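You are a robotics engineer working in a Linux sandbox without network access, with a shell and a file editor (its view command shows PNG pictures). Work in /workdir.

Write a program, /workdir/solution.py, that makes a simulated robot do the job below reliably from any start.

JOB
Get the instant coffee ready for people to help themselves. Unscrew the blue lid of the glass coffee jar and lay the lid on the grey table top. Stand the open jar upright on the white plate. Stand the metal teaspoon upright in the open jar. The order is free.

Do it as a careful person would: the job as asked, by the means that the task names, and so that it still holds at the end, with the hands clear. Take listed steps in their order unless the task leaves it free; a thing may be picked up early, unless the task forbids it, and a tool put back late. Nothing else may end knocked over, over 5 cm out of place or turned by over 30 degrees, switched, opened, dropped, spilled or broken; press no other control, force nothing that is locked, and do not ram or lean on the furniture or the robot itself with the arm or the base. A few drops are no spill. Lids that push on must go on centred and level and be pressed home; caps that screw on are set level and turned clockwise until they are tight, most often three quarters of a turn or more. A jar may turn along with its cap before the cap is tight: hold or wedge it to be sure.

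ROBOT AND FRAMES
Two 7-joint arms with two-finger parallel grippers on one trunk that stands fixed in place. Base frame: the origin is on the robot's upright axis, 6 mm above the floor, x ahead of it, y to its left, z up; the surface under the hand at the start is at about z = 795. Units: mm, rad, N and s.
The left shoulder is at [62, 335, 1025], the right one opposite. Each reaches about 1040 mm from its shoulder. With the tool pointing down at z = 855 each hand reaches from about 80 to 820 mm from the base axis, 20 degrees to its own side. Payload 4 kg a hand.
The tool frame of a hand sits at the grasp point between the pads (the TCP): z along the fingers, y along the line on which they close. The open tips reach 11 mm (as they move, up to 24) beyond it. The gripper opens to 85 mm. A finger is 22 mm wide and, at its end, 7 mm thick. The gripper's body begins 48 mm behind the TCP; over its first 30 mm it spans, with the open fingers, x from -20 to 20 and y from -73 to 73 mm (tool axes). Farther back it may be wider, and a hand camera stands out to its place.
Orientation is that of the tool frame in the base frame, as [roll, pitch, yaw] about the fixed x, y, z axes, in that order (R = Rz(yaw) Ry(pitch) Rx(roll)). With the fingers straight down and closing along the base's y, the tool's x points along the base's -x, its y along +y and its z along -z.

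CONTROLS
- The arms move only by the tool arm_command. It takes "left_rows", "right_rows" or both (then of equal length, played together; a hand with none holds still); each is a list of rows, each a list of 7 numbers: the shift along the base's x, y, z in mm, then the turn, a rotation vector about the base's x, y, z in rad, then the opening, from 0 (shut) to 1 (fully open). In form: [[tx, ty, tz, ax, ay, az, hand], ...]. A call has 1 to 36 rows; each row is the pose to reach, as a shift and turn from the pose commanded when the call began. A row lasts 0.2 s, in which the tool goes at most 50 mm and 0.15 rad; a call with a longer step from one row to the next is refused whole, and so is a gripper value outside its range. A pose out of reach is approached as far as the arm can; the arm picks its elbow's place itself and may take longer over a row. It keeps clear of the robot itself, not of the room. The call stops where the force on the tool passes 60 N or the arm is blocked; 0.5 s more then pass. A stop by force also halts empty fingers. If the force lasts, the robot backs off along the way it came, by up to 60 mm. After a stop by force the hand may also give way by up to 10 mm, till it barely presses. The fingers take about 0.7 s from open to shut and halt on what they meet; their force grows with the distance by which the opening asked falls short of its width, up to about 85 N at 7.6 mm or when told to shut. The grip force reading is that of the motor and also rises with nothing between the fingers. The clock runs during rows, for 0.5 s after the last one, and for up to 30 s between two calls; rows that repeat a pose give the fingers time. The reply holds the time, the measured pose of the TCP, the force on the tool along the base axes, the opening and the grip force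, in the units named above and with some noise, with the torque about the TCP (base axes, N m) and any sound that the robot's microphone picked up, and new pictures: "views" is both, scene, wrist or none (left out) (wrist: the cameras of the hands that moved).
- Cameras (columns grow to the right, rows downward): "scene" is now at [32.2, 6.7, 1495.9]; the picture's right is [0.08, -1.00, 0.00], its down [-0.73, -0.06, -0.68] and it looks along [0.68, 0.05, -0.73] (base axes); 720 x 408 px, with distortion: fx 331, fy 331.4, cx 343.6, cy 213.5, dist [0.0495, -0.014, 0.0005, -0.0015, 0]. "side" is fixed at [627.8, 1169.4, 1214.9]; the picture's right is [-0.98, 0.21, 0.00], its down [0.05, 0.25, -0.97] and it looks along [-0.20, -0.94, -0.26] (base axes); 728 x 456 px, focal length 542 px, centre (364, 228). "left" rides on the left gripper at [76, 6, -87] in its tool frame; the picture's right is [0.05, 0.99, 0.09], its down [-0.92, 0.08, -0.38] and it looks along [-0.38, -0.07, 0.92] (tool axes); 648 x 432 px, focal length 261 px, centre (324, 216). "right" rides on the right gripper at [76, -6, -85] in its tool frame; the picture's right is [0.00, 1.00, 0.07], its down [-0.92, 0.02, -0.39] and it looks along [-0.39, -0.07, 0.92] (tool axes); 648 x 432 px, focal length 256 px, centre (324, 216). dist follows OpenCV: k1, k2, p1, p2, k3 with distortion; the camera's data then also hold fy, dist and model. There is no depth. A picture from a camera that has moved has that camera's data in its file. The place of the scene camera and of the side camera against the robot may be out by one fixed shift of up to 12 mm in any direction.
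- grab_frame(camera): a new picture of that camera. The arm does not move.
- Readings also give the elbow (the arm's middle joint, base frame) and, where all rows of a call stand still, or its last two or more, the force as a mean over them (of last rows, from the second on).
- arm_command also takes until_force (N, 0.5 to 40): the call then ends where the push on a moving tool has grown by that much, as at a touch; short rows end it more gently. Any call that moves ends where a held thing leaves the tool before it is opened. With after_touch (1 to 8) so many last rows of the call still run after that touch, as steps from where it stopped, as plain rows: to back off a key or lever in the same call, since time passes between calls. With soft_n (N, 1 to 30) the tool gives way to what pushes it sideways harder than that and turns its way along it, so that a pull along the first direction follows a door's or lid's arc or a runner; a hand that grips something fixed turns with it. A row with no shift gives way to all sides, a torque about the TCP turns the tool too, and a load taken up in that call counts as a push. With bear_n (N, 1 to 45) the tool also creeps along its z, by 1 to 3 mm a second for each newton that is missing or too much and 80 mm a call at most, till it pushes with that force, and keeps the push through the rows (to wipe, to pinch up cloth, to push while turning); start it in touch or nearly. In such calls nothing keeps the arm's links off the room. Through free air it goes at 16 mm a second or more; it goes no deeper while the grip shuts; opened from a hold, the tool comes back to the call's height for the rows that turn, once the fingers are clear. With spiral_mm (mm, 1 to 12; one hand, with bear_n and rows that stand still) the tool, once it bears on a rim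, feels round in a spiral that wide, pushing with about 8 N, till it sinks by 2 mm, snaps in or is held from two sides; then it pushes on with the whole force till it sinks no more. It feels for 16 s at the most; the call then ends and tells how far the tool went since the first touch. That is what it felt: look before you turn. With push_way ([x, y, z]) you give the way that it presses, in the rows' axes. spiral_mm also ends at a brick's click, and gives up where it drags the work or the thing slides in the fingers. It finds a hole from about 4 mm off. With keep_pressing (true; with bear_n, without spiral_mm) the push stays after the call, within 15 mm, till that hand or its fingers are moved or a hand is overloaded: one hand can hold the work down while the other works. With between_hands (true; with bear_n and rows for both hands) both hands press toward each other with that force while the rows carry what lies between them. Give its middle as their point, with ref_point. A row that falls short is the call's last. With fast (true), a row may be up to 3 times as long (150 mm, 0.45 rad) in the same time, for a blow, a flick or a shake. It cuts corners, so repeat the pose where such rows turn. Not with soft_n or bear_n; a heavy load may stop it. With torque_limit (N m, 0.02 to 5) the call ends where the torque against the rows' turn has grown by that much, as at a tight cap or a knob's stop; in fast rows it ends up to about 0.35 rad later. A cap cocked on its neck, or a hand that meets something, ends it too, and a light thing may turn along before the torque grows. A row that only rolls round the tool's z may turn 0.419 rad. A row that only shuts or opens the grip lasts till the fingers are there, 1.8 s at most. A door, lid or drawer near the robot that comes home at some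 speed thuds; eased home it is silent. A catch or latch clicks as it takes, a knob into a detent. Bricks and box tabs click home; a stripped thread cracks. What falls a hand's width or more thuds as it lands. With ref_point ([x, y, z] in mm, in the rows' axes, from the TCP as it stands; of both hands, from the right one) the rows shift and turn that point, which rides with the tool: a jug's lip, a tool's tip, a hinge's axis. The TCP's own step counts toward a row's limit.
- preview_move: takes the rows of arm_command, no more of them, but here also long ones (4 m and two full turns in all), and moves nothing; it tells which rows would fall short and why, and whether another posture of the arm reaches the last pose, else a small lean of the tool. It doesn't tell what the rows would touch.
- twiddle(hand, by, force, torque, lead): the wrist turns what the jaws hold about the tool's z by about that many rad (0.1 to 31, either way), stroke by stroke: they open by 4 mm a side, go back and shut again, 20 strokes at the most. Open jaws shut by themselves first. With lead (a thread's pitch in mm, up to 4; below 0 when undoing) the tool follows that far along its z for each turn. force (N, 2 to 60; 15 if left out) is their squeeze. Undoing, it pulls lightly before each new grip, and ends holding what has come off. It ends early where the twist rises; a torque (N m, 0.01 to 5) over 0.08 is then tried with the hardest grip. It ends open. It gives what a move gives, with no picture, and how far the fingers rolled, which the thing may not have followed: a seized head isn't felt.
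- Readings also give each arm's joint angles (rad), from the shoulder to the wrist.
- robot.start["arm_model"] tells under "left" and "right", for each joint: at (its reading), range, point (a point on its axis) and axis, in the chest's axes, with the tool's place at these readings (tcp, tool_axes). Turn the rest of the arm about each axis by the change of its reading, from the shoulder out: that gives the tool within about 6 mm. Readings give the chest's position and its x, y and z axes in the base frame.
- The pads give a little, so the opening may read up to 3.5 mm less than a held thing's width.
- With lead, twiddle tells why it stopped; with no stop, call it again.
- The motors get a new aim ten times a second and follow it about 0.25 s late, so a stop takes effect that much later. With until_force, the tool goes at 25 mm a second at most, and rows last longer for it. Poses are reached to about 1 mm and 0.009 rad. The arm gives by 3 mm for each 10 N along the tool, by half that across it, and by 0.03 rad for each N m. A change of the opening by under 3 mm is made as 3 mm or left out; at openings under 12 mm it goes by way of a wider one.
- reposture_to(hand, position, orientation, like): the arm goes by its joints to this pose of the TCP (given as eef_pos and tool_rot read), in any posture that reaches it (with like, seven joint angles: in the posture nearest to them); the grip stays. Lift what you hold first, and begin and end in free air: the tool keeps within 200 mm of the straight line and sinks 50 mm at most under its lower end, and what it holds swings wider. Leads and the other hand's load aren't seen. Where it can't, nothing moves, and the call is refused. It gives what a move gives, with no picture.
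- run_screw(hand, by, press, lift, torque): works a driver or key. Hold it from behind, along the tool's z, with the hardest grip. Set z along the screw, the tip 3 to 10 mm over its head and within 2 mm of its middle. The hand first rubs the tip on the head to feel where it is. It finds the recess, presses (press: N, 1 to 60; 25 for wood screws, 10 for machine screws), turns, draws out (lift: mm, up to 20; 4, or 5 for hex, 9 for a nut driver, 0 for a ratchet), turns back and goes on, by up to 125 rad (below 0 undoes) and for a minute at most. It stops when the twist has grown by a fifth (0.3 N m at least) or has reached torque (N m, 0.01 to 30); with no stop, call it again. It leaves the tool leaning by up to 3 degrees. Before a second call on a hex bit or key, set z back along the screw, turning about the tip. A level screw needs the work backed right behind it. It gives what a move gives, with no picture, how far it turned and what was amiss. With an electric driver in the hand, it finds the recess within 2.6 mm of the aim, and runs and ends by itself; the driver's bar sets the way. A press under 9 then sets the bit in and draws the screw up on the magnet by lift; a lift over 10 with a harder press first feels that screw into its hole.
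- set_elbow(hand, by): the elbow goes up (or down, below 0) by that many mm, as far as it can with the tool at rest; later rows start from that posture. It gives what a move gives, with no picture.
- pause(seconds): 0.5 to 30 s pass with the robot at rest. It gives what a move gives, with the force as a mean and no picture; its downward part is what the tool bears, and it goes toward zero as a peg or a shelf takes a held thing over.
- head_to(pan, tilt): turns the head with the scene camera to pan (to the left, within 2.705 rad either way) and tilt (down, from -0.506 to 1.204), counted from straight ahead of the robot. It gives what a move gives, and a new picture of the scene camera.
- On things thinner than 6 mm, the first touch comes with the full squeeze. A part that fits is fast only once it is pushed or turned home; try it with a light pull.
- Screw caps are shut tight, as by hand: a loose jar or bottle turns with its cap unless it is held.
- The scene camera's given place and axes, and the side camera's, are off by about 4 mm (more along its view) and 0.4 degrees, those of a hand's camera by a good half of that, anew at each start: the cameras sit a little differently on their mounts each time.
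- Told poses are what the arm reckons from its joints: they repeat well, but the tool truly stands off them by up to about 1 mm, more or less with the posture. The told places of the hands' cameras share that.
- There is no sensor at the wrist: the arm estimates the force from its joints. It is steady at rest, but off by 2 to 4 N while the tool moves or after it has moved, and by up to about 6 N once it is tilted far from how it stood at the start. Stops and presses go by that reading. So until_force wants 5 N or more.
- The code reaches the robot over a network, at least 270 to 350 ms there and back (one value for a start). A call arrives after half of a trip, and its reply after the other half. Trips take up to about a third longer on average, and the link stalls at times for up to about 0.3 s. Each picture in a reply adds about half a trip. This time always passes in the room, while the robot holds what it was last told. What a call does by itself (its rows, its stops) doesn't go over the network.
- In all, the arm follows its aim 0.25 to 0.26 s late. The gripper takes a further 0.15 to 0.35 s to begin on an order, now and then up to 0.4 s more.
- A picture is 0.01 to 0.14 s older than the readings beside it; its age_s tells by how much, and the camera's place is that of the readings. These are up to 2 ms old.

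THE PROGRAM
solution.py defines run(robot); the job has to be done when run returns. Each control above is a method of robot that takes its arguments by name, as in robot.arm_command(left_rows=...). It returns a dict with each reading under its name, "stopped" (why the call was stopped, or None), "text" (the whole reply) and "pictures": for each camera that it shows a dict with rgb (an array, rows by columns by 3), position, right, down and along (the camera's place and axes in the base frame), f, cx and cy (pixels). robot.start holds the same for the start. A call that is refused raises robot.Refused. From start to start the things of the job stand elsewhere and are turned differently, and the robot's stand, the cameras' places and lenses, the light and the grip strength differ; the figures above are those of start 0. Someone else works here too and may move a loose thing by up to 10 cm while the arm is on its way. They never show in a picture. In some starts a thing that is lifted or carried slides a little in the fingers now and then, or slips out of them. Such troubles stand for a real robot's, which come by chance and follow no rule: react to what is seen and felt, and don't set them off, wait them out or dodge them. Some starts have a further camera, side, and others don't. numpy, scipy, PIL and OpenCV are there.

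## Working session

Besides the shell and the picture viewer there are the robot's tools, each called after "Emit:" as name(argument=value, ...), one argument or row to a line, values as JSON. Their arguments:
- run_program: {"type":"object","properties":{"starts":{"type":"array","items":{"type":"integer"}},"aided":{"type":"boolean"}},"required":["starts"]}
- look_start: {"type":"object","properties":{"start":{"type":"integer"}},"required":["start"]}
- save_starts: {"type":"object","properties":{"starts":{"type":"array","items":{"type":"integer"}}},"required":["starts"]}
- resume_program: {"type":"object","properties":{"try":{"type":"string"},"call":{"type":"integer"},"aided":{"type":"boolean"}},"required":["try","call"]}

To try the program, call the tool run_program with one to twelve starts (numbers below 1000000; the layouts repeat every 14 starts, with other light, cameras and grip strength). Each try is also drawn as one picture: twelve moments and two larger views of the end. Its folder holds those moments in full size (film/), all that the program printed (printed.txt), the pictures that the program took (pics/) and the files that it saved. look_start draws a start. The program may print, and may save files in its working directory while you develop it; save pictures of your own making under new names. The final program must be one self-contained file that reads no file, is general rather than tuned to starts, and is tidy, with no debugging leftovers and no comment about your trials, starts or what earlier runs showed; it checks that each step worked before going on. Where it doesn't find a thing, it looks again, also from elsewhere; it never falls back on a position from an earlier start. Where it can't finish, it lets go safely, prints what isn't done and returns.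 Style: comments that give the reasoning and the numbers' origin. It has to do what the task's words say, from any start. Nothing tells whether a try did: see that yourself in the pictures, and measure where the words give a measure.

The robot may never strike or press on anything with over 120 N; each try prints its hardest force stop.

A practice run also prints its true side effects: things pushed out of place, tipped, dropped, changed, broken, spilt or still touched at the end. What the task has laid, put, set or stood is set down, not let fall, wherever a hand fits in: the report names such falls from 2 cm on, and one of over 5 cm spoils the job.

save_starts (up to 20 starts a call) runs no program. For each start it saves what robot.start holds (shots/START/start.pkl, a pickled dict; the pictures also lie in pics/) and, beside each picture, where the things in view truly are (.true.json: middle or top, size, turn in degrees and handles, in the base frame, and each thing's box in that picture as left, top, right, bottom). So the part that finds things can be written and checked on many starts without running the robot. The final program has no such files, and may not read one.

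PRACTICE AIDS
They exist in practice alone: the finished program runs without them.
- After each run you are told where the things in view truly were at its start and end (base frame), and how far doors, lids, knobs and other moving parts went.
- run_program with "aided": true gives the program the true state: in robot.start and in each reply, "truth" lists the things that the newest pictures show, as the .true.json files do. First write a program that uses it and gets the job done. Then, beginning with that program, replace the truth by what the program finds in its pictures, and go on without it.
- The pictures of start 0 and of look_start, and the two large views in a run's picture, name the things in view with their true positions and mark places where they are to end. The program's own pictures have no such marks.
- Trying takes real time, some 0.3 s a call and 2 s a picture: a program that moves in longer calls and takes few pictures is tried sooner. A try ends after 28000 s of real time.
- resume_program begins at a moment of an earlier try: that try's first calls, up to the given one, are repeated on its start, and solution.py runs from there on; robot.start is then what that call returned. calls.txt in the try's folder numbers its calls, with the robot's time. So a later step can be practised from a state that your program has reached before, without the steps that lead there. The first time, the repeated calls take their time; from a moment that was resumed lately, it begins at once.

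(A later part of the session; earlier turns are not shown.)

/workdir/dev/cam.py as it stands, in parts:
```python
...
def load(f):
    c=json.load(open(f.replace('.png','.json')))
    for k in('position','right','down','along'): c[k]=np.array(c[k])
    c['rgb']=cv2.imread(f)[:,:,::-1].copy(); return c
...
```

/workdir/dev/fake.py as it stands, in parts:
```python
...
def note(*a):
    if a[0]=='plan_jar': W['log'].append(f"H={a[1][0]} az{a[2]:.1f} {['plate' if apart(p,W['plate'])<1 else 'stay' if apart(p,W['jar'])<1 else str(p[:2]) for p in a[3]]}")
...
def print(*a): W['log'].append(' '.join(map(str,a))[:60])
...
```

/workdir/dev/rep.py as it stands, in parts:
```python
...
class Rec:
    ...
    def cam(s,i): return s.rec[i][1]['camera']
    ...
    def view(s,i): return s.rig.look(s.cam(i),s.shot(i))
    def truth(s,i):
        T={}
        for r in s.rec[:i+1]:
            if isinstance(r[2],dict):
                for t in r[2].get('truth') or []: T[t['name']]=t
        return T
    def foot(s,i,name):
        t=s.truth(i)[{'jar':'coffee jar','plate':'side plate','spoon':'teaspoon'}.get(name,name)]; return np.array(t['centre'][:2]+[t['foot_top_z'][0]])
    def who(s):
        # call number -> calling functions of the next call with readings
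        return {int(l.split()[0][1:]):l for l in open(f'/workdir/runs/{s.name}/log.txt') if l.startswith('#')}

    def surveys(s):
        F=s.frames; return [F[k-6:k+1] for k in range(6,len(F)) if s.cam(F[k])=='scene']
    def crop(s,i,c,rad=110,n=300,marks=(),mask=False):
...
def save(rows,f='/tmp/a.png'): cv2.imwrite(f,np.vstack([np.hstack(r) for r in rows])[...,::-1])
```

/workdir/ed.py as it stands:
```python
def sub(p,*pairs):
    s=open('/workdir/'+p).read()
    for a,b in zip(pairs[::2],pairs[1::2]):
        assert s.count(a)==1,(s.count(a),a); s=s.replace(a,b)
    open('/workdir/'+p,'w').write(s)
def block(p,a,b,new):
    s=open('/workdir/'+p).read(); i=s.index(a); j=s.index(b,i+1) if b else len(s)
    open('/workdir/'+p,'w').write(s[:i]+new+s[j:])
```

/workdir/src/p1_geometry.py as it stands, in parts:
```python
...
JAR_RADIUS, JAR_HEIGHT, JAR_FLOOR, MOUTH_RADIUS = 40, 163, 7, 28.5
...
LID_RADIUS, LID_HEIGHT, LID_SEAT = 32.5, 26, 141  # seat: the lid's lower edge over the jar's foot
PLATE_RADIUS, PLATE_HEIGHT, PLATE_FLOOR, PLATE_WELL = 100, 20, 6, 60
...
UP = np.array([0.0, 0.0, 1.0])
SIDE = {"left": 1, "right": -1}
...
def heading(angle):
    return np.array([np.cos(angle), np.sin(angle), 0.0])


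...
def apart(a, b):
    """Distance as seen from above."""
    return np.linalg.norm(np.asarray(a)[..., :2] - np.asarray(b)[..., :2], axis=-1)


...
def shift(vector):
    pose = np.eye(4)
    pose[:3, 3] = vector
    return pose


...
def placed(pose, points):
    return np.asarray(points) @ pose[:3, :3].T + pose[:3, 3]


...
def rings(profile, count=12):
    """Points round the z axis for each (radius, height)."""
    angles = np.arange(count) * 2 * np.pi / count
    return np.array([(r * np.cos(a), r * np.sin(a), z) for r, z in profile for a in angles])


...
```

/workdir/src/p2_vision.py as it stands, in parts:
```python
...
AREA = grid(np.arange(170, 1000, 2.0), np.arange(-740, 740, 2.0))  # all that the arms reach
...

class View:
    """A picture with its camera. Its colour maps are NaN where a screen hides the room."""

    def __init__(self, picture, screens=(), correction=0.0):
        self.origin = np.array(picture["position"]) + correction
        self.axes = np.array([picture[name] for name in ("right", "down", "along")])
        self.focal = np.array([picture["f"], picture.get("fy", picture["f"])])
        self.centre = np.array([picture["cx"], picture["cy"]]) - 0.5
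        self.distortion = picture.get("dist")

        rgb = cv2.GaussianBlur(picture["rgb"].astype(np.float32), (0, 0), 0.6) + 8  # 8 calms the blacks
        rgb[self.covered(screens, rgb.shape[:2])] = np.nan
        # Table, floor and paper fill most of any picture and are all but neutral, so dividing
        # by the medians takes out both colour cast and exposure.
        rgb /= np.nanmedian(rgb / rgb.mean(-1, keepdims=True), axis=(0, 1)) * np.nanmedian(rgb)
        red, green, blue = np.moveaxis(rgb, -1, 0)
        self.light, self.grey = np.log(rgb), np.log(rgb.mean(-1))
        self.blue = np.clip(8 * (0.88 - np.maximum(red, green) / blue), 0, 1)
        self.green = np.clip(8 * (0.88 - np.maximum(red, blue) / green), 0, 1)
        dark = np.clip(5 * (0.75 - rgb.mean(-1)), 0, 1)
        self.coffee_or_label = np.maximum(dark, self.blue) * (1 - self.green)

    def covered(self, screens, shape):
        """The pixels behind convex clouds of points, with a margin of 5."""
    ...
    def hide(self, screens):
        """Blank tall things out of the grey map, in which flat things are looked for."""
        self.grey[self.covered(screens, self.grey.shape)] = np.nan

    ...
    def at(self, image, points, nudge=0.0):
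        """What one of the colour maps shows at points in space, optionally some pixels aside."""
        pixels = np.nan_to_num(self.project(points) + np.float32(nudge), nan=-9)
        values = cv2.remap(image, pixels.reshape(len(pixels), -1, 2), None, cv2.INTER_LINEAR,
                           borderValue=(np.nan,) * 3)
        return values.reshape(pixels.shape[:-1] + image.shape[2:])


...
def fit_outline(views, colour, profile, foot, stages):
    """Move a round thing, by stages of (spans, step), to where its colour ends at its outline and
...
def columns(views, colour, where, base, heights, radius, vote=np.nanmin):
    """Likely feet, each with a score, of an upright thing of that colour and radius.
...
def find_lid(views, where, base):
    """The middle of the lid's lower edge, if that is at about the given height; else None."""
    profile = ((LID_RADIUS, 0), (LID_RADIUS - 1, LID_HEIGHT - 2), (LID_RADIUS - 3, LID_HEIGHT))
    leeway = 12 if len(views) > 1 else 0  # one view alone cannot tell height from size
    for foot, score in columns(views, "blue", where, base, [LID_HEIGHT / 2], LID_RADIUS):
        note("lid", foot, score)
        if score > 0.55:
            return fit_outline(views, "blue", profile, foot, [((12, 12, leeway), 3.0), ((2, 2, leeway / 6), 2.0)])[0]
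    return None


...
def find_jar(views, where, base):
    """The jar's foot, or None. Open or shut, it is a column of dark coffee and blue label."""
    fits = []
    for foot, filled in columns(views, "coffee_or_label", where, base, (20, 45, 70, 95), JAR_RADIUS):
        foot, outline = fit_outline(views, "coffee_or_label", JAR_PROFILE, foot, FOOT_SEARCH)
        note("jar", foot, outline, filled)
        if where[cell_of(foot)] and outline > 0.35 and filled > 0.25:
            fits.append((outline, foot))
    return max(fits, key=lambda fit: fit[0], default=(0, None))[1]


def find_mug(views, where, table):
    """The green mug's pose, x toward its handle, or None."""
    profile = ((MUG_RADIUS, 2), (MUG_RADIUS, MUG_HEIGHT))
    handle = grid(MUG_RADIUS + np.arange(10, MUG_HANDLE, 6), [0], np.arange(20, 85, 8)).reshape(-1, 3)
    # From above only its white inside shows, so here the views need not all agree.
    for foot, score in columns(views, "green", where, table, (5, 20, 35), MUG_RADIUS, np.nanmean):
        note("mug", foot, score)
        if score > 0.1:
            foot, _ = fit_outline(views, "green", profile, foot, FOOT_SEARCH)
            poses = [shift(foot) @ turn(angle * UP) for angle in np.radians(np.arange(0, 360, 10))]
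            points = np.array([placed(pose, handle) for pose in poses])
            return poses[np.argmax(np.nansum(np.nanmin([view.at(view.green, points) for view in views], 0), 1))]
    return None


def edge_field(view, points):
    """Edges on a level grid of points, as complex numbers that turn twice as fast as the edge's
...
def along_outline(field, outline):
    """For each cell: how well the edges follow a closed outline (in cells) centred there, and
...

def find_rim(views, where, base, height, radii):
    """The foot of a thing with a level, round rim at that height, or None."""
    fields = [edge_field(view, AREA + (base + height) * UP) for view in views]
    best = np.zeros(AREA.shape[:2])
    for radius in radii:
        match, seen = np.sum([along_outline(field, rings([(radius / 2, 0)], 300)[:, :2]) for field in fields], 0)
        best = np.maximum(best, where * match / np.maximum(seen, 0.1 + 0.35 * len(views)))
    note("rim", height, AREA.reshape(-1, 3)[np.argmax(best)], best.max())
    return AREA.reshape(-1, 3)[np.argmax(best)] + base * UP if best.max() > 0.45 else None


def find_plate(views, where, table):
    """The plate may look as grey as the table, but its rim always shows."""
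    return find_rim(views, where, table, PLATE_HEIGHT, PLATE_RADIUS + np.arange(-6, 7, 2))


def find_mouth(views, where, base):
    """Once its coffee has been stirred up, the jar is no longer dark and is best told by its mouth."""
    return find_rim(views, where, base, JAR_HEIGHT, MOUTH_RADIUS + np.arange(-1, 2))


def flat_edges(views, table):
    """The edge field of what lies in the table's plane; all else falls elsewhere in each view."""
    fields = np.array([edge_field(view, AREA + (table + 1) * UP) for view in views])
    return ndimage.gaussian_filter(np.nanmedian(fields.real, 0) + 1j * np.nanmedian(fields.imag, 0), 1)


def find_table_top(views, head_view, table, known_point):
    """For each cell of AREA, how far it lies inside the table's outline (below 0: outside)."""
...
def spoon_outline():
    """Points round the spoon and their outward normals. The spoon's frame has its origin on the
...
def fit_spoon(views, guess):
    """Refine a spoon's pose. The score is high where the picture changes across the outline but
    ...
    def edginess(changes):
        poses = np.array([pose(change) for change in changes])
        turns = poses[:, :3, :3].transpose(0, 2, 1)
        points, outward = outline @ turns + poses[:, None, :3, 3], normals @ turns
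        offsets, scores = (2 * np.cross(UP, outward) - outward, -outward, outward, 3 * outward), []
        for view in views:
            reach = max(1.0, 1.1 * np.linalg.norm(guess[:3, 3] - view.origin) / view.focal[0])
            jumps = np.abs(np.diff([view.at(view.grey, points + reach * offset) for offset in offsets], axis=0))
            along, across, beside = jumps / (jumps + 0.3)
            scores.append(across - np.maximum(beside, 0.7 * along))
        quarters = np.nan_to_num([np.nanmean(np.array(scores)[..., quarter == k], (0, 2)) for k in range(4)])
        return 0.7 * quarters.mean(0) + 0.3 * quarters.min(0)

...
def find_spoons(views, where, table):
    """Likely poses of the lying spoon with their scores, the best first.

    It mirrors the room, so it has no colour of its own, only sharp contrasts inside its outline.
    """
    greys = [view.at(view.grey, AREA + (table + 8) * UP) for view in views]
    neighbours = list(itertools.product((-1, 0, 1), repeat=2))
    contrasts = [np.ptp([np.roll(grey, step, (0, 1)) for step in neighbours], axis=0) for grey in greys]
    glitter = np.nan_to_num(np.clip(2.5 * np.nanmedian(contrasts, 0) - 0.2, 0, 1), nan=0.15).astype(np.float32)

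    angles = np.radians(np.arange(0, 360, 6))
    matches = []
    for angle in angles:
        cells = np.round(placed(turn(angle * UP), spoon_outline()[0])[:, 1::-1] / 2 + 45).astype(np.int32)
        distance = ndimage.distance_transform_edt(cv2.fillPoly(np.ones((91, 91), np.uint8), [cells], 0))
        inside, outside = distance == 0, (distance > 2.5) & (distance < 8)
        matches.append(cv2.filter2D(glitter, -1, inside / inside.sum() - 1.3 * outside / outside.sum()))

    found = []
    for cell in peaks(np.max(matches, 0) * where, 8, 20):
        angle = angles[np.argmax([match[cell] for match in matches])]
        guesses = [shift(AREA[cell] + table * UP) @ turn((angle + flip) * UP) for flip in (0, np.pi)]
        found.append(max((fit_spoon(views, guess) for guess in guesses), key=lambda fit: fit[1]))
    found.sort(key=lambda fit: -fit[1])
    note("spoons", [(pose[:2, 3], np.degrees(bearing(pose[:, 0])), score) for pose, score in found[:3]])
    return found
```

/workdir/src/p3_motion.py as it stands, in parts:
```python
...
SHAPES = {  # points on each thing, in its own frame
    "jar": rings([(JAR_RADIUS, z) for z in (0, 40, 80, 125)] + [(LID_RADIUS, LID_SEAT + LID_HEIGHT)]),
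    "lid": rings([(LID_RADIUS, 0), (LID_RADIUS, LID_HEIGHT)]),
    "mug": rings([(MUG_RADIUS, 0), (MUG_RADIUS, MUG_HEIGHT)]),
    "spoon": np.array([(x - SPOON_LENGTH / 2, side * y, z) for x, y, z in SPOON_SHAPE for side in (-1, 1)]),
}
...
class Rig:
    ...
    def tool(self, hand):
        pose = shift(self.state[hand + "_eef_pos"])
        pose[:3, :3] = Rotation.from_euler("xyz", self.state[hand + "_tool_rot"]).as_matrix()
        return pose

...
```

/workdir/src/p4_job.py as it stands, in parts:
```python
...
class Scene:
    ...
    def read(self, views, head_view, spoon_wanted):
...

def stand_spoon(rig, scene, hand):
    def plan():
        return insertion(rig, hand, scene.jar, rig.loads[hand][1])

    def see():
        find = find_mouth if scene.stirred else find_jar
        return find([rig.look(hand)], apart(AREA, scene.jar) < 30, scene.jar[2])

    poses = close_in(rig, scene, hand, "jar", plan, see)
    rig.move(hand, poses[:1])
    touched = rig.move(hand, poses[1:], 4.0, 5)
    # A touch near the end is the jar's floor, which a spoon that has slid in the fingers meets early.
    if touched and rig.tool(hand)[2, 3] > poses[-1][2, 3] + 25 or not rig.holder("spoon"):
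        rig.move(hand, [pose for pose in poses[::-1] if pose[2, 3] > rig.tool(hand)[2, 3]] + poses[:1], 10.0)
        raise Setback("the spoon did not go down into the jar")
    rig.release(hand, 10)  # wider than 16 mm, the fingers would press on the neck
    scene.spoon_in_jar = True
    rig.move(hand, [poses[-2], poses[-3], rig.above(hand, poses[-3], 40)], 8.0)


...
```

View /tmp/a.png

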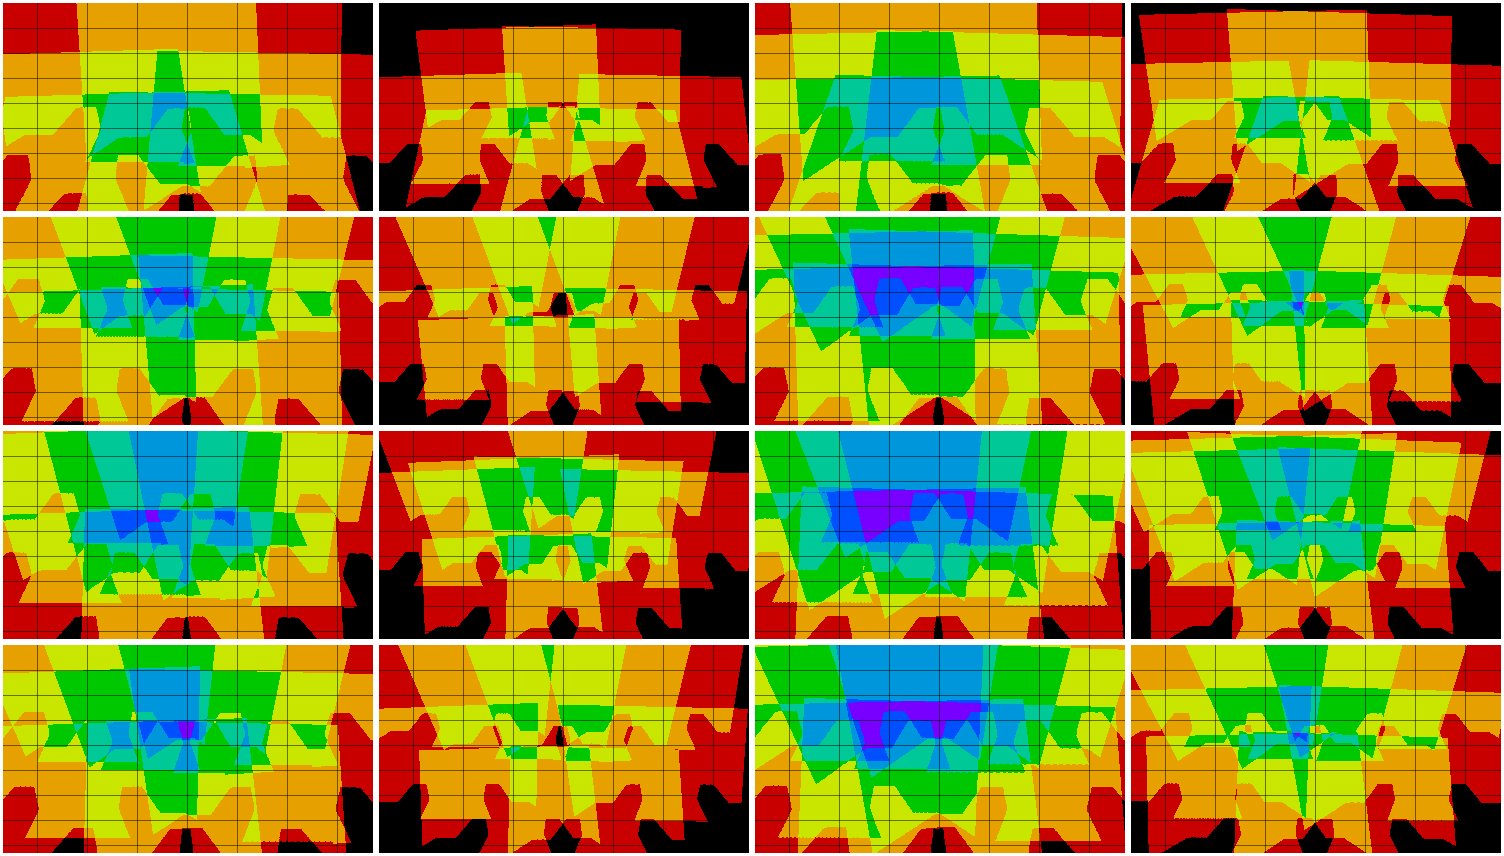

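```bash
cd /workdir && cat > /tmp/t.py <<'E'
exec(open('/workdir/dev/rep.py').read())
rows=[]
for ns in ((20,21,22,23),(24,25,26,27)):
  r=[]
  for n in ns:
    R=Rec(f'016_start{n}'); i=R.frames[7]
    f=R.foot(i,'jar')
    r.append(R.crop(i,f+80*UP,100,400,[(rings([(38,15)],90)+f,(255,0,0)),(rings([(35.5,70)],90)+f,(0,255,0)),(rings([(38.5,110)],90)+f,(255,255,0))]))
  rows.append(r)
save(rows)
E
python /tmp/t.py
```

```text
(no output)
```

View /tmp/a.png

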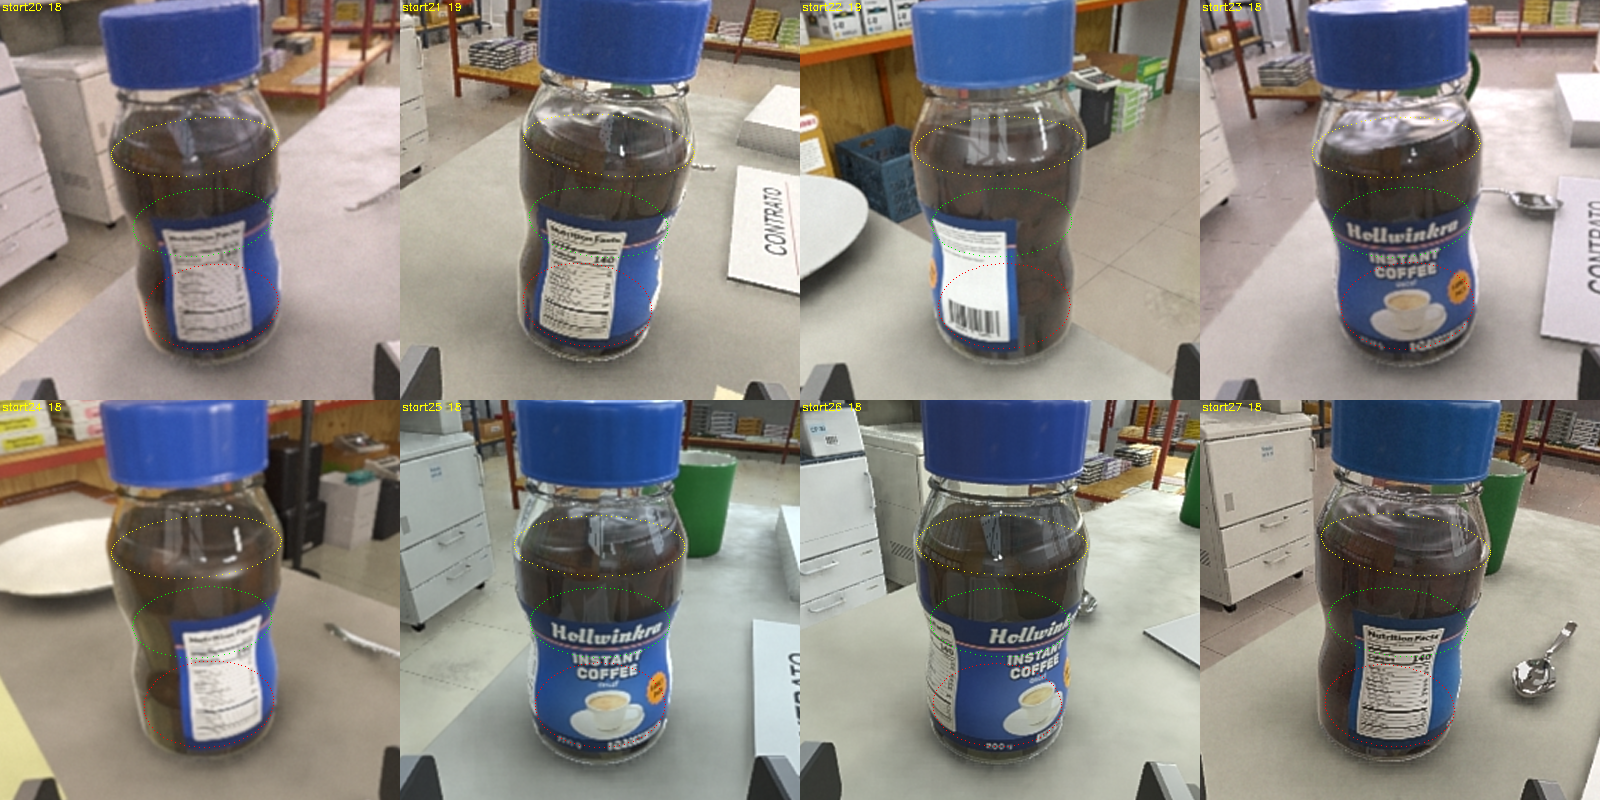

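```bash
cd /workdir && cat > /tmp/t.py <<'E'
exec(open('/workdir/dev/rep.py').read())
def busy(v):
    g=v.grey; c=ndimage.maximum_filter(np.nan_to_num(g,nan=-9),5)-ndimage.minimum_filter(np.nan_to_num(g,nan=9),5)
    return (np.clip(8*(c-0.15),0,1)+0*g).astype(np.float32)
LP=((LID_RADIUS, 0), (LID_RADIUS - 1, LID_HEIGHT - 2), (LID_RADIUS - 3, LID_HEIGHT))
for name in sys.argv[1:]:
    R=Rec(name); ins=None
    for S in R.surveys():
        V=[R.view(i) for i in S]; H=V[-1]; i=S[-1]; z=R.foot(i,'plate')[2]-2
        if ins is None: ins=find_table_top(V[:-1],H,z,480*heading(0))>10
        for v in V: v.busy=busy(v)
        J=R.foot(i,'jar'); L=R.foot(i,'lid'); st=R.truth(i)['teaspoon']['tilt']>60 and apart(R.foot(i,'spoon'),J)<30
        out=f"{name[-2:]} {i} {'ST' if st else 'shut' if apart(J,L)<9 else 'open'} busy:"
        for f,s in columns(V,'busy',ins,J[2]-2,(20,50,80,110,140),JAR_RADIUS)[:2]: out+=f" {apart(f,J):.0f}mm/{s:.2f}"
        out+=' lid:'
        for h in (0,LID_SEAT):
            for f,s in columns(V[:-1],'blue',ins,z+h,[13],LID_RADIUS):
                if s>.2:
                    f,o=fit_outline(V[:-1],'blue',LP,f,[((12,12,12),3.),((2,2,2),2.)]); out+=f" [{h} {np.linalg.norm(f-L):.0f}mm {s:.2f}/{o:.2f}]"
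        print(out,flush=True)
E
python /tmp/t.py 016_start2{0,1,2,3} 013_start3 > /tmp/o1 & python /tmp/t.py 016_start2{4,5,6,7} > /tmp/o2; wait; cat /tmp/o1 /tmp/o2
```

```text
20 16 shut busy: 5mm/0.25 405mm/0.24 lid: [141 3mm 0.93/0.89]
20 66 open busy: 2mm/0.45 763mm/0.24 lid: [0 3mm 0.93/1.11]
20 109 ST busy: 2mm/0.47 760mm/0.24 lid: [0 3mm 0.93/1.11]
20 122 ST busy: 2mm/0.52 760mm/0.21 lid: [0 3mm 0.93/1.12]
20 137 ST busy: 2mm/0.44 771mm/0.17 lid: [0 3mm 0.94/1.10]
20 152 ST busy: 2mm/0.50 753mm/0.21 lid: [0 3mm 0.94/1.12]
21 16 shut busy: 617mm/0.19 9mm/0.14 lid: [141 2mm 0.93/0.89]
21 63 open busy: 1mm/0.42 414mm/0.19 lid: [0 2mm 0.94/1.11]
21 92 open busy: 1mm/0.43 415mm/0.19 lid: [0 2mm 0.94/1.11]
21 121 open busy: 3mm/0.40 426mm/0.19 lid: [0 2mm 0.94/1.11]
21 137 open busy: 2mm/0.38 431mm/0.19 lid: [0 2mm 0.94/1.12]
21 153 open busy: 2mm/0.39 431mm/0.20 lid: [0 3mm 0.94/1.11]
22 16 shut busy: 8mm/0.26 753mm/0.16 lid: [141 2mm 0.93/0.98]
22 65 open busy: 1mm/0.33 578mm/0.16 lid: [0 3mm 0.92/1.10]
22 108 ST busy: 6mm/0.51 590mm/0.16 lid: [0 2mm 0.93/1.11]
23 16 shut busy: 356mm/0.14 4mm/0.12 lid: [141 3mm 0.94/0.93]
23 62 open busy: 1mm/0.43 749mm/0.16 lid: [0 3mm 0.93/1.14]
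23 106 open busy: 1mm/0.43 749mm/0.15 lid: [0 3mm 0.93/1.14]
23 130 open busy: 1mm/0.45 749mm/0.15 lid: [0 3mm 0.93/1.15]
23 154 open busy: 1mm/0.44 749mm/0.15 lid: [0 3mm 0.93/1.13]
23 178 open busy: 1mm/0.43 749mm/0.16 lid: [0 3mm 0.93/1.14]
t3 16 shut busy: 385mm/0.20 9mm/0.12 lid: [141 1mm 0.94/0.91]
t3 58 open busy: 4mm/0.50 636mm/0.19 lid: [0 2mm 0.95/1.15]
t3 104 ST busy: 4mm/0.67 636mm/0.19 lid: [0 1mm 0.95/1.15]
t3 123 ST busy: 4mm/0.67 636mm/0.19 lid: [0 1mm 0.95/1.15]
t3 142 ST busy: 4mm/0.66 636mm/0.19 lid: [0 2mm 0.95/1.14]
t3 161 ST busy: 4mm/0.67 636mm/0.19 lid: [0 2mm 0.95/1.16]
24 16 shut busy: 382mm/0.15 6mm/0.15 lid: [141 2mm 0.94/0.94]
24 60 open busy: 2mm/0.29 629mm/0.15 lid: [0 3mm 0.94/1.14]
24 87 open busy: 2mm/0.28 629mm/0.14 lid: [0 3mm 0.94/1.14]
24 114 open busy: 2mm/0.28 629mm/0.15 lid: [0 3mm 0.95/1.14]
24 156 ST busy: 2mm/0.53 629mm/0.15 lid: [0 3mm 0.94/1.13]
25 16 shut busy: 7mm/0.18 320mm/0.13 lid: [141 3mm 0.94/0.91]
25 56 open busy: 1mm/0.31 455mm/0.14 lid: [0 2mm 0.91/1.16]
25 74 open busy: 8mm/0.42 475mm/0.19 lid: [0 1mm 0.92/1.19]
25 97 open busy: 8mm/0.42 480mm/0.18 lid: [0 0mm 0.94/1.20]
25 124 open busy: 4mm/0.43 480mm/0.19 lid: [0 2mm 0.61/1.03]
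25 156 open busy: 1mm/0.63 769mm/0.18 lid: [0 1mm 0.93/1.21]
26 16 shut busy: 8mm/0.22 495mm/0.13 lid: [141 4mm 0.94/0.90]
26 65 open busy: 4mm/0.46 209mm/0.13 lid: [0 3mm 0.94/1.19]
26 107 ST busy: 4mm/0.54 860mm/0.12 lid: [0 2mm 0.94/1.19]
26 120 ST busy: 2mm/0.56 853mm/0.16 lid: [0 3mm 0.93/1.19]
26 137 ST busy: 2mm/0.55 856mm/0.17 lid: [0 3mm 0.93/1.20]
26 154 ST busy: 2mm/0.55 856mm/0.16 lid: [0 3mm 0.93/1.19]
27 16 shut busy: 629mm/0.24 279mm/0.21 lid: [141 0mm 0.94/0.98]
27 65 open busy: 1mm/0.54 212mm/0.23 lid: [0 2mm 0.92/1.19]
27 90 open busy: 1mm/0.54 212mm/0.22 lid: [0 2mm 0.93/1.19]
27 132 ST busy: 1mm/0.59 216mm/0.23 lid: [0 2mm 0.93/1.20]
27 151 ST busy: 1mm/0.58 720mm/0.24 lid: [0 2mm 0.94/1.18]
27 166 ST busy: 1mm/0.62 198mm/0.21 lid: [0 2mm 0.93/1.20]
```

```bash
cd /workdir && cat > dev/inhand.py <<'E'
exec(open('/workdir/dev/off.py').read())
for name in sys.argv[1:]:
    rec=pickle.load(open(f'/workdir/runs/{name}/rec.pkl','rb')); last={}; out={}
    for i,(c,k,o) in enumerate(rec):
        if not isinstance(o,dict) or 'left_eef_pos' not in o: continue
        T={t['name']:t for t in o.get('truth') or []}
        for h in SIDE:
            w=o[h+'_grip_width']
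            if o[h+'_grasp_force']<20: last.pop(h,None); continue
            n='coffee jar' if w>70 else 'lid' if w>50 else 'teaspoon'
            if n not in T: continue
            P=shift(o[h+'_eef_pos']); P[:3,:3]=Rotation.from_euler('xyz',o[h+'_tool_rot']).as_matrix()
            p=placed(np.linalg.inv(P),T[n]['centre'])
            if h not in last or np.abs(p-last[h]).max()>2.5: out.setdefault(n[-5:]+h[0],[]).append(('| ' if h not in last else '')+f"#{i}({p[0]:.0f},{p[1]:.0f},{p[2]:.0f})"); last[h]=p
    print(name,*[f"{k}: {' '.join(v)}" for k,v in out.items()],sep='\n  ')
E
python dev/inhand.py 013_start3 016_start2?  2>/dev/null || python dev/inhand.py 013_start3 016_start2{0,1,2,3,4,5,6,7}
```

```text
013_start3
  e jarr: | #22(17,0,2) #24(12,-0,3) #25(16,-0,4)
  lidl: | #32(-0,-0,10)
  spoonl: | #67(-10,0,19)
  spoonr: | #76(-1,-4,67)
013_start3
  e jarr: | #22(17,0,2) #24(12,-0,3) #25(16,-0,4)
  lidl: | #32(-0,-0,10)
  spoonl: | #67(-10,0,19)
  spoonr: | #76(-1,-4,67)
016_start20
  e jarl: | #22(18,0,0)
  lidr: | #30(-1,0,9) #33(-0,0,3) #35(-1,0,-10) #37(-1,0,-14)
  spoonr: | #75(-5,-0,20)
  spoonl: | #82(0,4,64) #87(-3,5,66) #90(-6,6,68)
016_start21
  e jarl: | #23(20,0,-1) | #69(20,-0,-1) | #98(21,0,-2)
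  lidr: | #28(0,0,11)
016_start22
  e jarr: | #23(15,0,4)
  lidl: | #31(-0,-0,7)
  spoonr: | #74(-8,0,19)
  spoonl: | #81(-5,5,69)
016_start23
  e jarl: | #22(18,-0,3)
  lidr: | #27(-1,1,9)
  spoonr: | #70(-9,-1,20)
  spoonl: | #77(-0,5,68)
016_start24
  e jarr: | #22(16,-0,0)
  lidl: | #30(-0,1,14)
  spoonr: | #68(-9,-1,23) #71(-71,-7,97) | #96(-9,0,19) #98(-41,8,119) | #122(-10,0,19)
  spoonl: | #129(0,4,68) #138(-2,5,70)
016_start25
  e jarl: | #22(18,0,2) | #131(17,-1,-4)
  lidr: | #30(-0,-0,11) | #101(1,-0,12)
  lidl: | #78(-0,1,10)
016_start26
  e jarl: | #22(19,1,3)
  lidr: | #30(0,1,9)
  spoonr: | #73(-8,0,19)
  spoonl: | #80(-6,5,67)
016_start27
  e jarl: | #22(17,1,2)
  lidr: | #30(2,0,12)
  spoonr: | #73(-47,-1,30) | #98(7,-1,21) #105(8,1,19)
  spoonl: | #105(-1,5,68)
```

```bash
cd /workdir && cat > /tmp/t.py <<'E'
exec(open('/workdir/dev/rep.py').read())
cells=[]; D=[]
for name in ['013_start0','013_start3']+[f'016_start{n}' for n in (20,22,23,24,26,27)]:
    R=Rec(name); W=R.who()
    for i in R.frames:
        if '_spoon/close_in' in W.get(i-1,'') and 'stand_spoon' not in W[i-1]:
            V=R.view(i); f=R.foot(i,'spoon'); z=R.foot(i,'plate')[2]-2
            c=R.rig.tool(R.cam(i))[:3,3]
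            F=find_spoons([V],apart(AREA,c)<220,z); D.append((name,i))
            print(name,i,[f'{apart(p[:3,3],f):.0f}/{s:.2f}' for p,s in F[:4]])
            for p,s in F[:2]:
                o=R.crop(i,p[:3,3],85,270,[(placed(p,spoon_outline()[0]),(255,0,0))]); cv2.putText(o,'%.2f'%s,(200,20),0,.6,(255,0,0),2); cells.append(o)
cells+=[cells[0]*0]*(-len(cells)%6)
save([cells[k:k+6] for k in range(0,len(cells),6)])
E
python /tmp/t.py
```

```text
013_start3 60 ['1/0.18', '226/0.14', '132/0.11', '172/0.10']
016_start20 68 ['3/0.13', '176/0.11', '194/0.09', '211/0.06']
016_start22 67 ['2/0.23', '212/0.08', '180/0.07', '109/0.07']
016_start23 64 ['2/0.20', '167/0.10', '212/0.09', '205/0.09']
016_start24 62 ['1/0.15', '179/0.11', '146/0.10', '93/0.06']
016_start24 89 ['212/0.15', '3/0.11', '194/0.09', '206/0.07']
016_start24 116 ['2/0.16', '198/0.12', '202/0.09', '93/0.08']
016_start26 67 ['1/0.19', '169/0.09', '160/0.08', '93/0.07']
016_start27 67 ['2/0.15', '120/0.12', '216/0.09', '217/0.07']
016_start27 92 ['2/0.17', '180/0.11', '212/0.10', '217/0.09']
```

View /tmp/a.png

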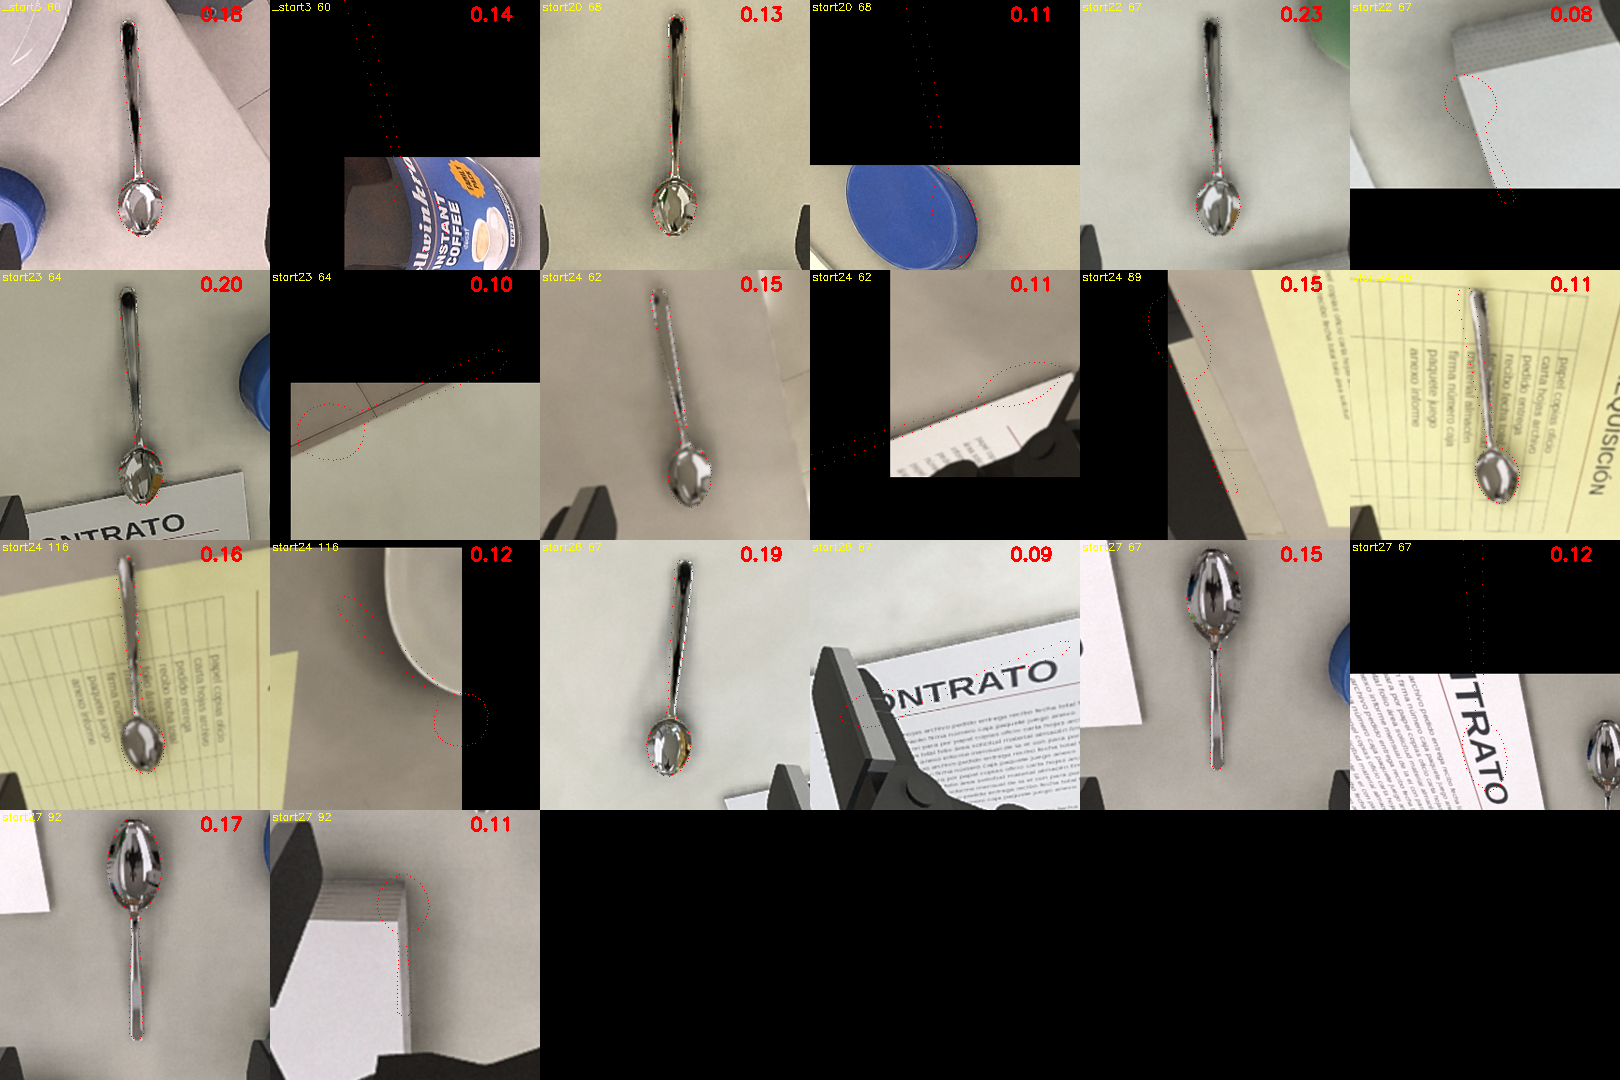

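```bash
cd /workdir && cp -r src src_016 && cat > /tmp/e.py <<'E'
from ed import *
P='src/p2_vision.py'
sub(P,'''        self.coffee_or_label = np.maximum(dark, self.blue) * (1 - self.green)
''','''        self.coffee_or_label = np.maximum(dark, self.blue) * (1 - self.green)
        self.busy = np.clip(8 * (local_contrast(self.grey, 2) - 0.15), 0, 1)
''',
'''class View:''','''def local_contrast(image, reach):
    """The range of an image's values within so many pixels."""
    steps = itertools.product(range(-reach, reach + 1), repeat=2)
    return np.ptp([np.roll(image, step, (0, 1)) for step in steps], axis=0)


class View:''',
'''        if score > 0.55:
''','''        if score > 0.4:
''',
'outline > 0.35 and filled > 0.25','outline > 0.45 and filled > 0.15',
'''def find_mug(''','''def find_clear_jar(views, where, base):
    """Where its coffee is too loose to make it dark, the jar is still a column full of small contrasts."""
    found = columns(views, "busy", where, base, (20, 50, 80, 110, 140), JAR_RADIUS)
    note("clear", found[:2])
    return next((foot for foot, score in found if score > 0.33), None)


def find_mug(''',
'''    greys = [view.at(view.grey, AREA + (table + 8) * UP) for view in views]
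    neighbours = list(itertools.product((-1, 0, 1), repeat=2))
    contrasts = [np.ptp([np.roll(grey, step, (0, 1)) for step in neighbours], axis=0) for grey in greys]
''','''    contrasts = [local_contrast(view.at(view.grey, AREA + (table + 8) * UP), 1) for view in views]
''',
'2 * np.cross(UP, outward) - outward','2 * np.cross(guess[:3, 2], outward) - outward',
'''        quarters = np.nan_to_num([np.nanmean(np.array(scores)[..., quarter == k], (0, 2)) for k in range(4)])
''','''        scores = np.nan_to_num(np.nanmean(scores, 0))
        quarters = np.array([scores[:, quarter == k].mean(1) for k in range(4)])
''',
'''        found.append(max((fit_spoon(views, guess) for guess in guesses), key=lambda fit: fit[1]))
''','''        found.append(max((fit_spoon(views, guess) for guess in guesses), key=lambda fit: fit[1]))
        MM[found[-1][1]]=np.max(matches,0)[cell]
''')
block(P,'def find_rim(','def flat_edges','''def find_plate(views, where, table):
    """The plate's foot, or None. It may look as grey as the table, but its rim always shows."""
    fields = [edge_field(view, AREA + (table + PLATE_HEIGHT) * UP) for view in views]
    best = np.zeros(AREA.shape[:2])
    for radius in PLATE_RADIUS + np.arange(-6, 7, 2):
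        match, seen = np.sum([along_outline(field, rings([(radius / 2, 0)], 300)[:, :2]) for field in fields], 0)
        best = np.maximum(best, where * match / np.maximum(seen, 0.55 + 0.2 * len(views)))  # a short arc is no proof
    note("rim", AREA.reshape(-1, 3)[np.argmax(best)], best.max())
    return AREA.reshape(-1, 3)[np.argmax(best)] + table * UP if best.max() > 0.45 else None


''')
E
PYTHONPATH=. python /tmp/e.py; cat > /tmp/t.py <<'E'
exec(open('/workdir/dev/rep.py').read())
MM={}
for name in sys.argv[1:]:
    R=Rec(name); W=R.who(); ins=None
    for i in R.frames:
        if '_spoon/close_in' in W.get(i-1,'') and 'stand_spoon' not in W[i-1]:
            V=R.view(i); f=R.foot(i,'spoon'); z=R.foot(i,'plate')[2]-2
            c=R.rig.tool(R.cam(i))[:3,3]
            F=find_spoons([V],apart(AREA,c)<220,z)
            print('C',name[-2:],i,*[f'{apart(p[:3,3],f):.0f}:{s:.2f}/{MM[s]:.2f}' for p,s in F[:4]])
    for S in R.surveys()[:3]:
        V=[R.view(i) for i in S]; H=V.pop(); i=S[-1]; z=R.foot(i,'plate')[2]-2; f=R.foot(i,'spoon')
        if ins is None: ins=find_table_top(V,H,z,480*heading(0))>20
        mug=find_mug(V+[H],ins,z)
        for v in V: v.hide([SHAPES[n]+R.foot(i,n) for n in ('jar','lid')]+[placed(mug,np.vstack([SHAPES['mug'],[(77,0,15),(77,0,90)]]))])
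        F=find_spoons(V,ins,z)
        print('S',name[-2:],i,*[f'{apart(p[:3,3],f):.0f}:{s:.2f}/{MM[s]:.2f}' for p,s in F[:4]])
E
python /tmp/t.py 016_start2{0,1,2,3} 013_start3 > /tmp/o1 & python /tmp/t.py 016_start2{4,5,6,7} > /tmp/o2; wait; cat /tmp/o1 /tmp/o2 | sort -s -k1,1
```

```text
C 20 68 3:0.13/0.81 194:0.06/0.18 171:0.05/0.18 97:0.04/0.42
C 22 67 2:0.23/0.87 109:0.07/0.29 180:0.07/0.17 206:0.06/0.15
C 23 64 2:0.20/0.71 195:0.09/0.13 174:0.08/0.20 117:0.06/0.23
C t3 60 1:0.18/0.79 132:0.11/0.36 172:0.10/0.34 200:0.08/0.53
C 24 62 1:0.15/0.61 180:0.09/0.22 137:0.08/0.23 93:0.06/0.38
C 24 89 3:0.11/0.62 214:0.09/0.30 206:0.07/0.48 92:0.06/0.44
C 24 116 2:0.16/0.61 202:0.09/0.42 93:0.08/0.40 191:0.07/0.27
C 26 67 1:0.19/0.83 160:0.08/0.18 93:0.07/0.46 135:0.06/0.10
C 27 67 2:0.15/0.78 94:0.06/0.44 193:0.06/0.15 147:0.05/0.22
C 27 92 2:0.17/0.77 212:0.10/0.47 178:0.09/0.27 109:0.08/0.27
S 20 16 1:0.14/0.55 216:0.09/0.27 266:0.09/0.28 474:0.09/0.22
S 20 66 1:0.15/0.57 225:0.08/0.29 273:0.08/0.27 676:0.08/0.25
S 20 109 934:0.10/0.23 965:0.09/0.21 827:0.08/0.26 103:0.08/0.25
S 21 16 2:0.10/0.39 312:0.07/0.22 442:0.07/0.20 699:0.06/0.55
S 21 63 2:0.10/0.41 413:0.08/0.21 704:0.07/0.53 312:0.07/0.22
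S 21 92 3:0.12/0.40 433:0.08/0.21 585:0.08/0.27 699:0.06/0.53
S 22 16 2:0.15/0.64 95:0.07/0.41 755:0.07/0.64 186:0.07/0.28
S 22 65 1:0.13/0.62 757:0.08/0.62 186:0.08/0.28 94:0.07/0.39
S 22 108 472:0.08/0.63 495:0.07/0.29 93:0.06/0.29 239:0.06/0.64
S 23 16 2:0.18/0.63 307:0.06/0.12 629:0.06/0.52 548:0.06/0.14
S 23 62 2:0.18/0.58 648:0.07/0.54 655:0.06/0.13 523:0.05/0.19
S 23 106 80:0.06/0.55 276:0.06/0.18 894:0.05/0.10 115:0.05/0.13
S t3 16 1:0.18/0.67 486:0.08/0.31 499:0.08/0.63 67:0.05/0.28
S t3 58 1:0.19/0.68 90:0.11/0.33 495:0.09/0.62 483:0.08/0.30
S t3 104 89:0.09/0.24 625:0.08/0.30 346:0.08/0.63 101:0.05/0.20
S 24 16 3:0.15/0.49 245:0.08/0.32 314:0.08/0.32 516:0.07/0.62
S 24 60 3:0.17/0.49 242:0.08/0.31 516:0.08/0.63 314:0.08/0.31
S 24 87 1:0.18/0.62 213:0.08/0.32 95:0.08/0.40 385:0.08/0.27
S 25 16 2:0.18/0.66 707:0.08/0.60 221:0.06/0.19 583:0.06/0.21
S 25 56 1:0.18/0.68 706:0.09/0.59 569:0.06/0.21 438:0.06/0.19
S 25 74 2:0.15/0.65 705:0.08/0.59 639:0.06/0.19 314:0.06/0.18
S 26 16 2:0.18/0.70 381:0.06/0.23 454:0.06/0.21 609:0.05/0.65
S 26 65 2:0.21/0.70 91:0.07/0.44 296:0.06/0.20 373:0.06/0.22
S 26 107 798:0.06/0.22 491:0.06/0.19 501:0.06/0.20 832:0.06/0.19
S 27 16 3:0.17/0.76 621:0.07/0.64 570:0.07/0.27 278:0.07/0.30
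S 27 65 2:0.18/0.76 620:0.07/0.63 568:0.06/0.26 262:0.06/0.29
S 27 90 1:0.19/0.76 671:0.07/0.63 617:0.07/0.24 92:0.06/0.50
```

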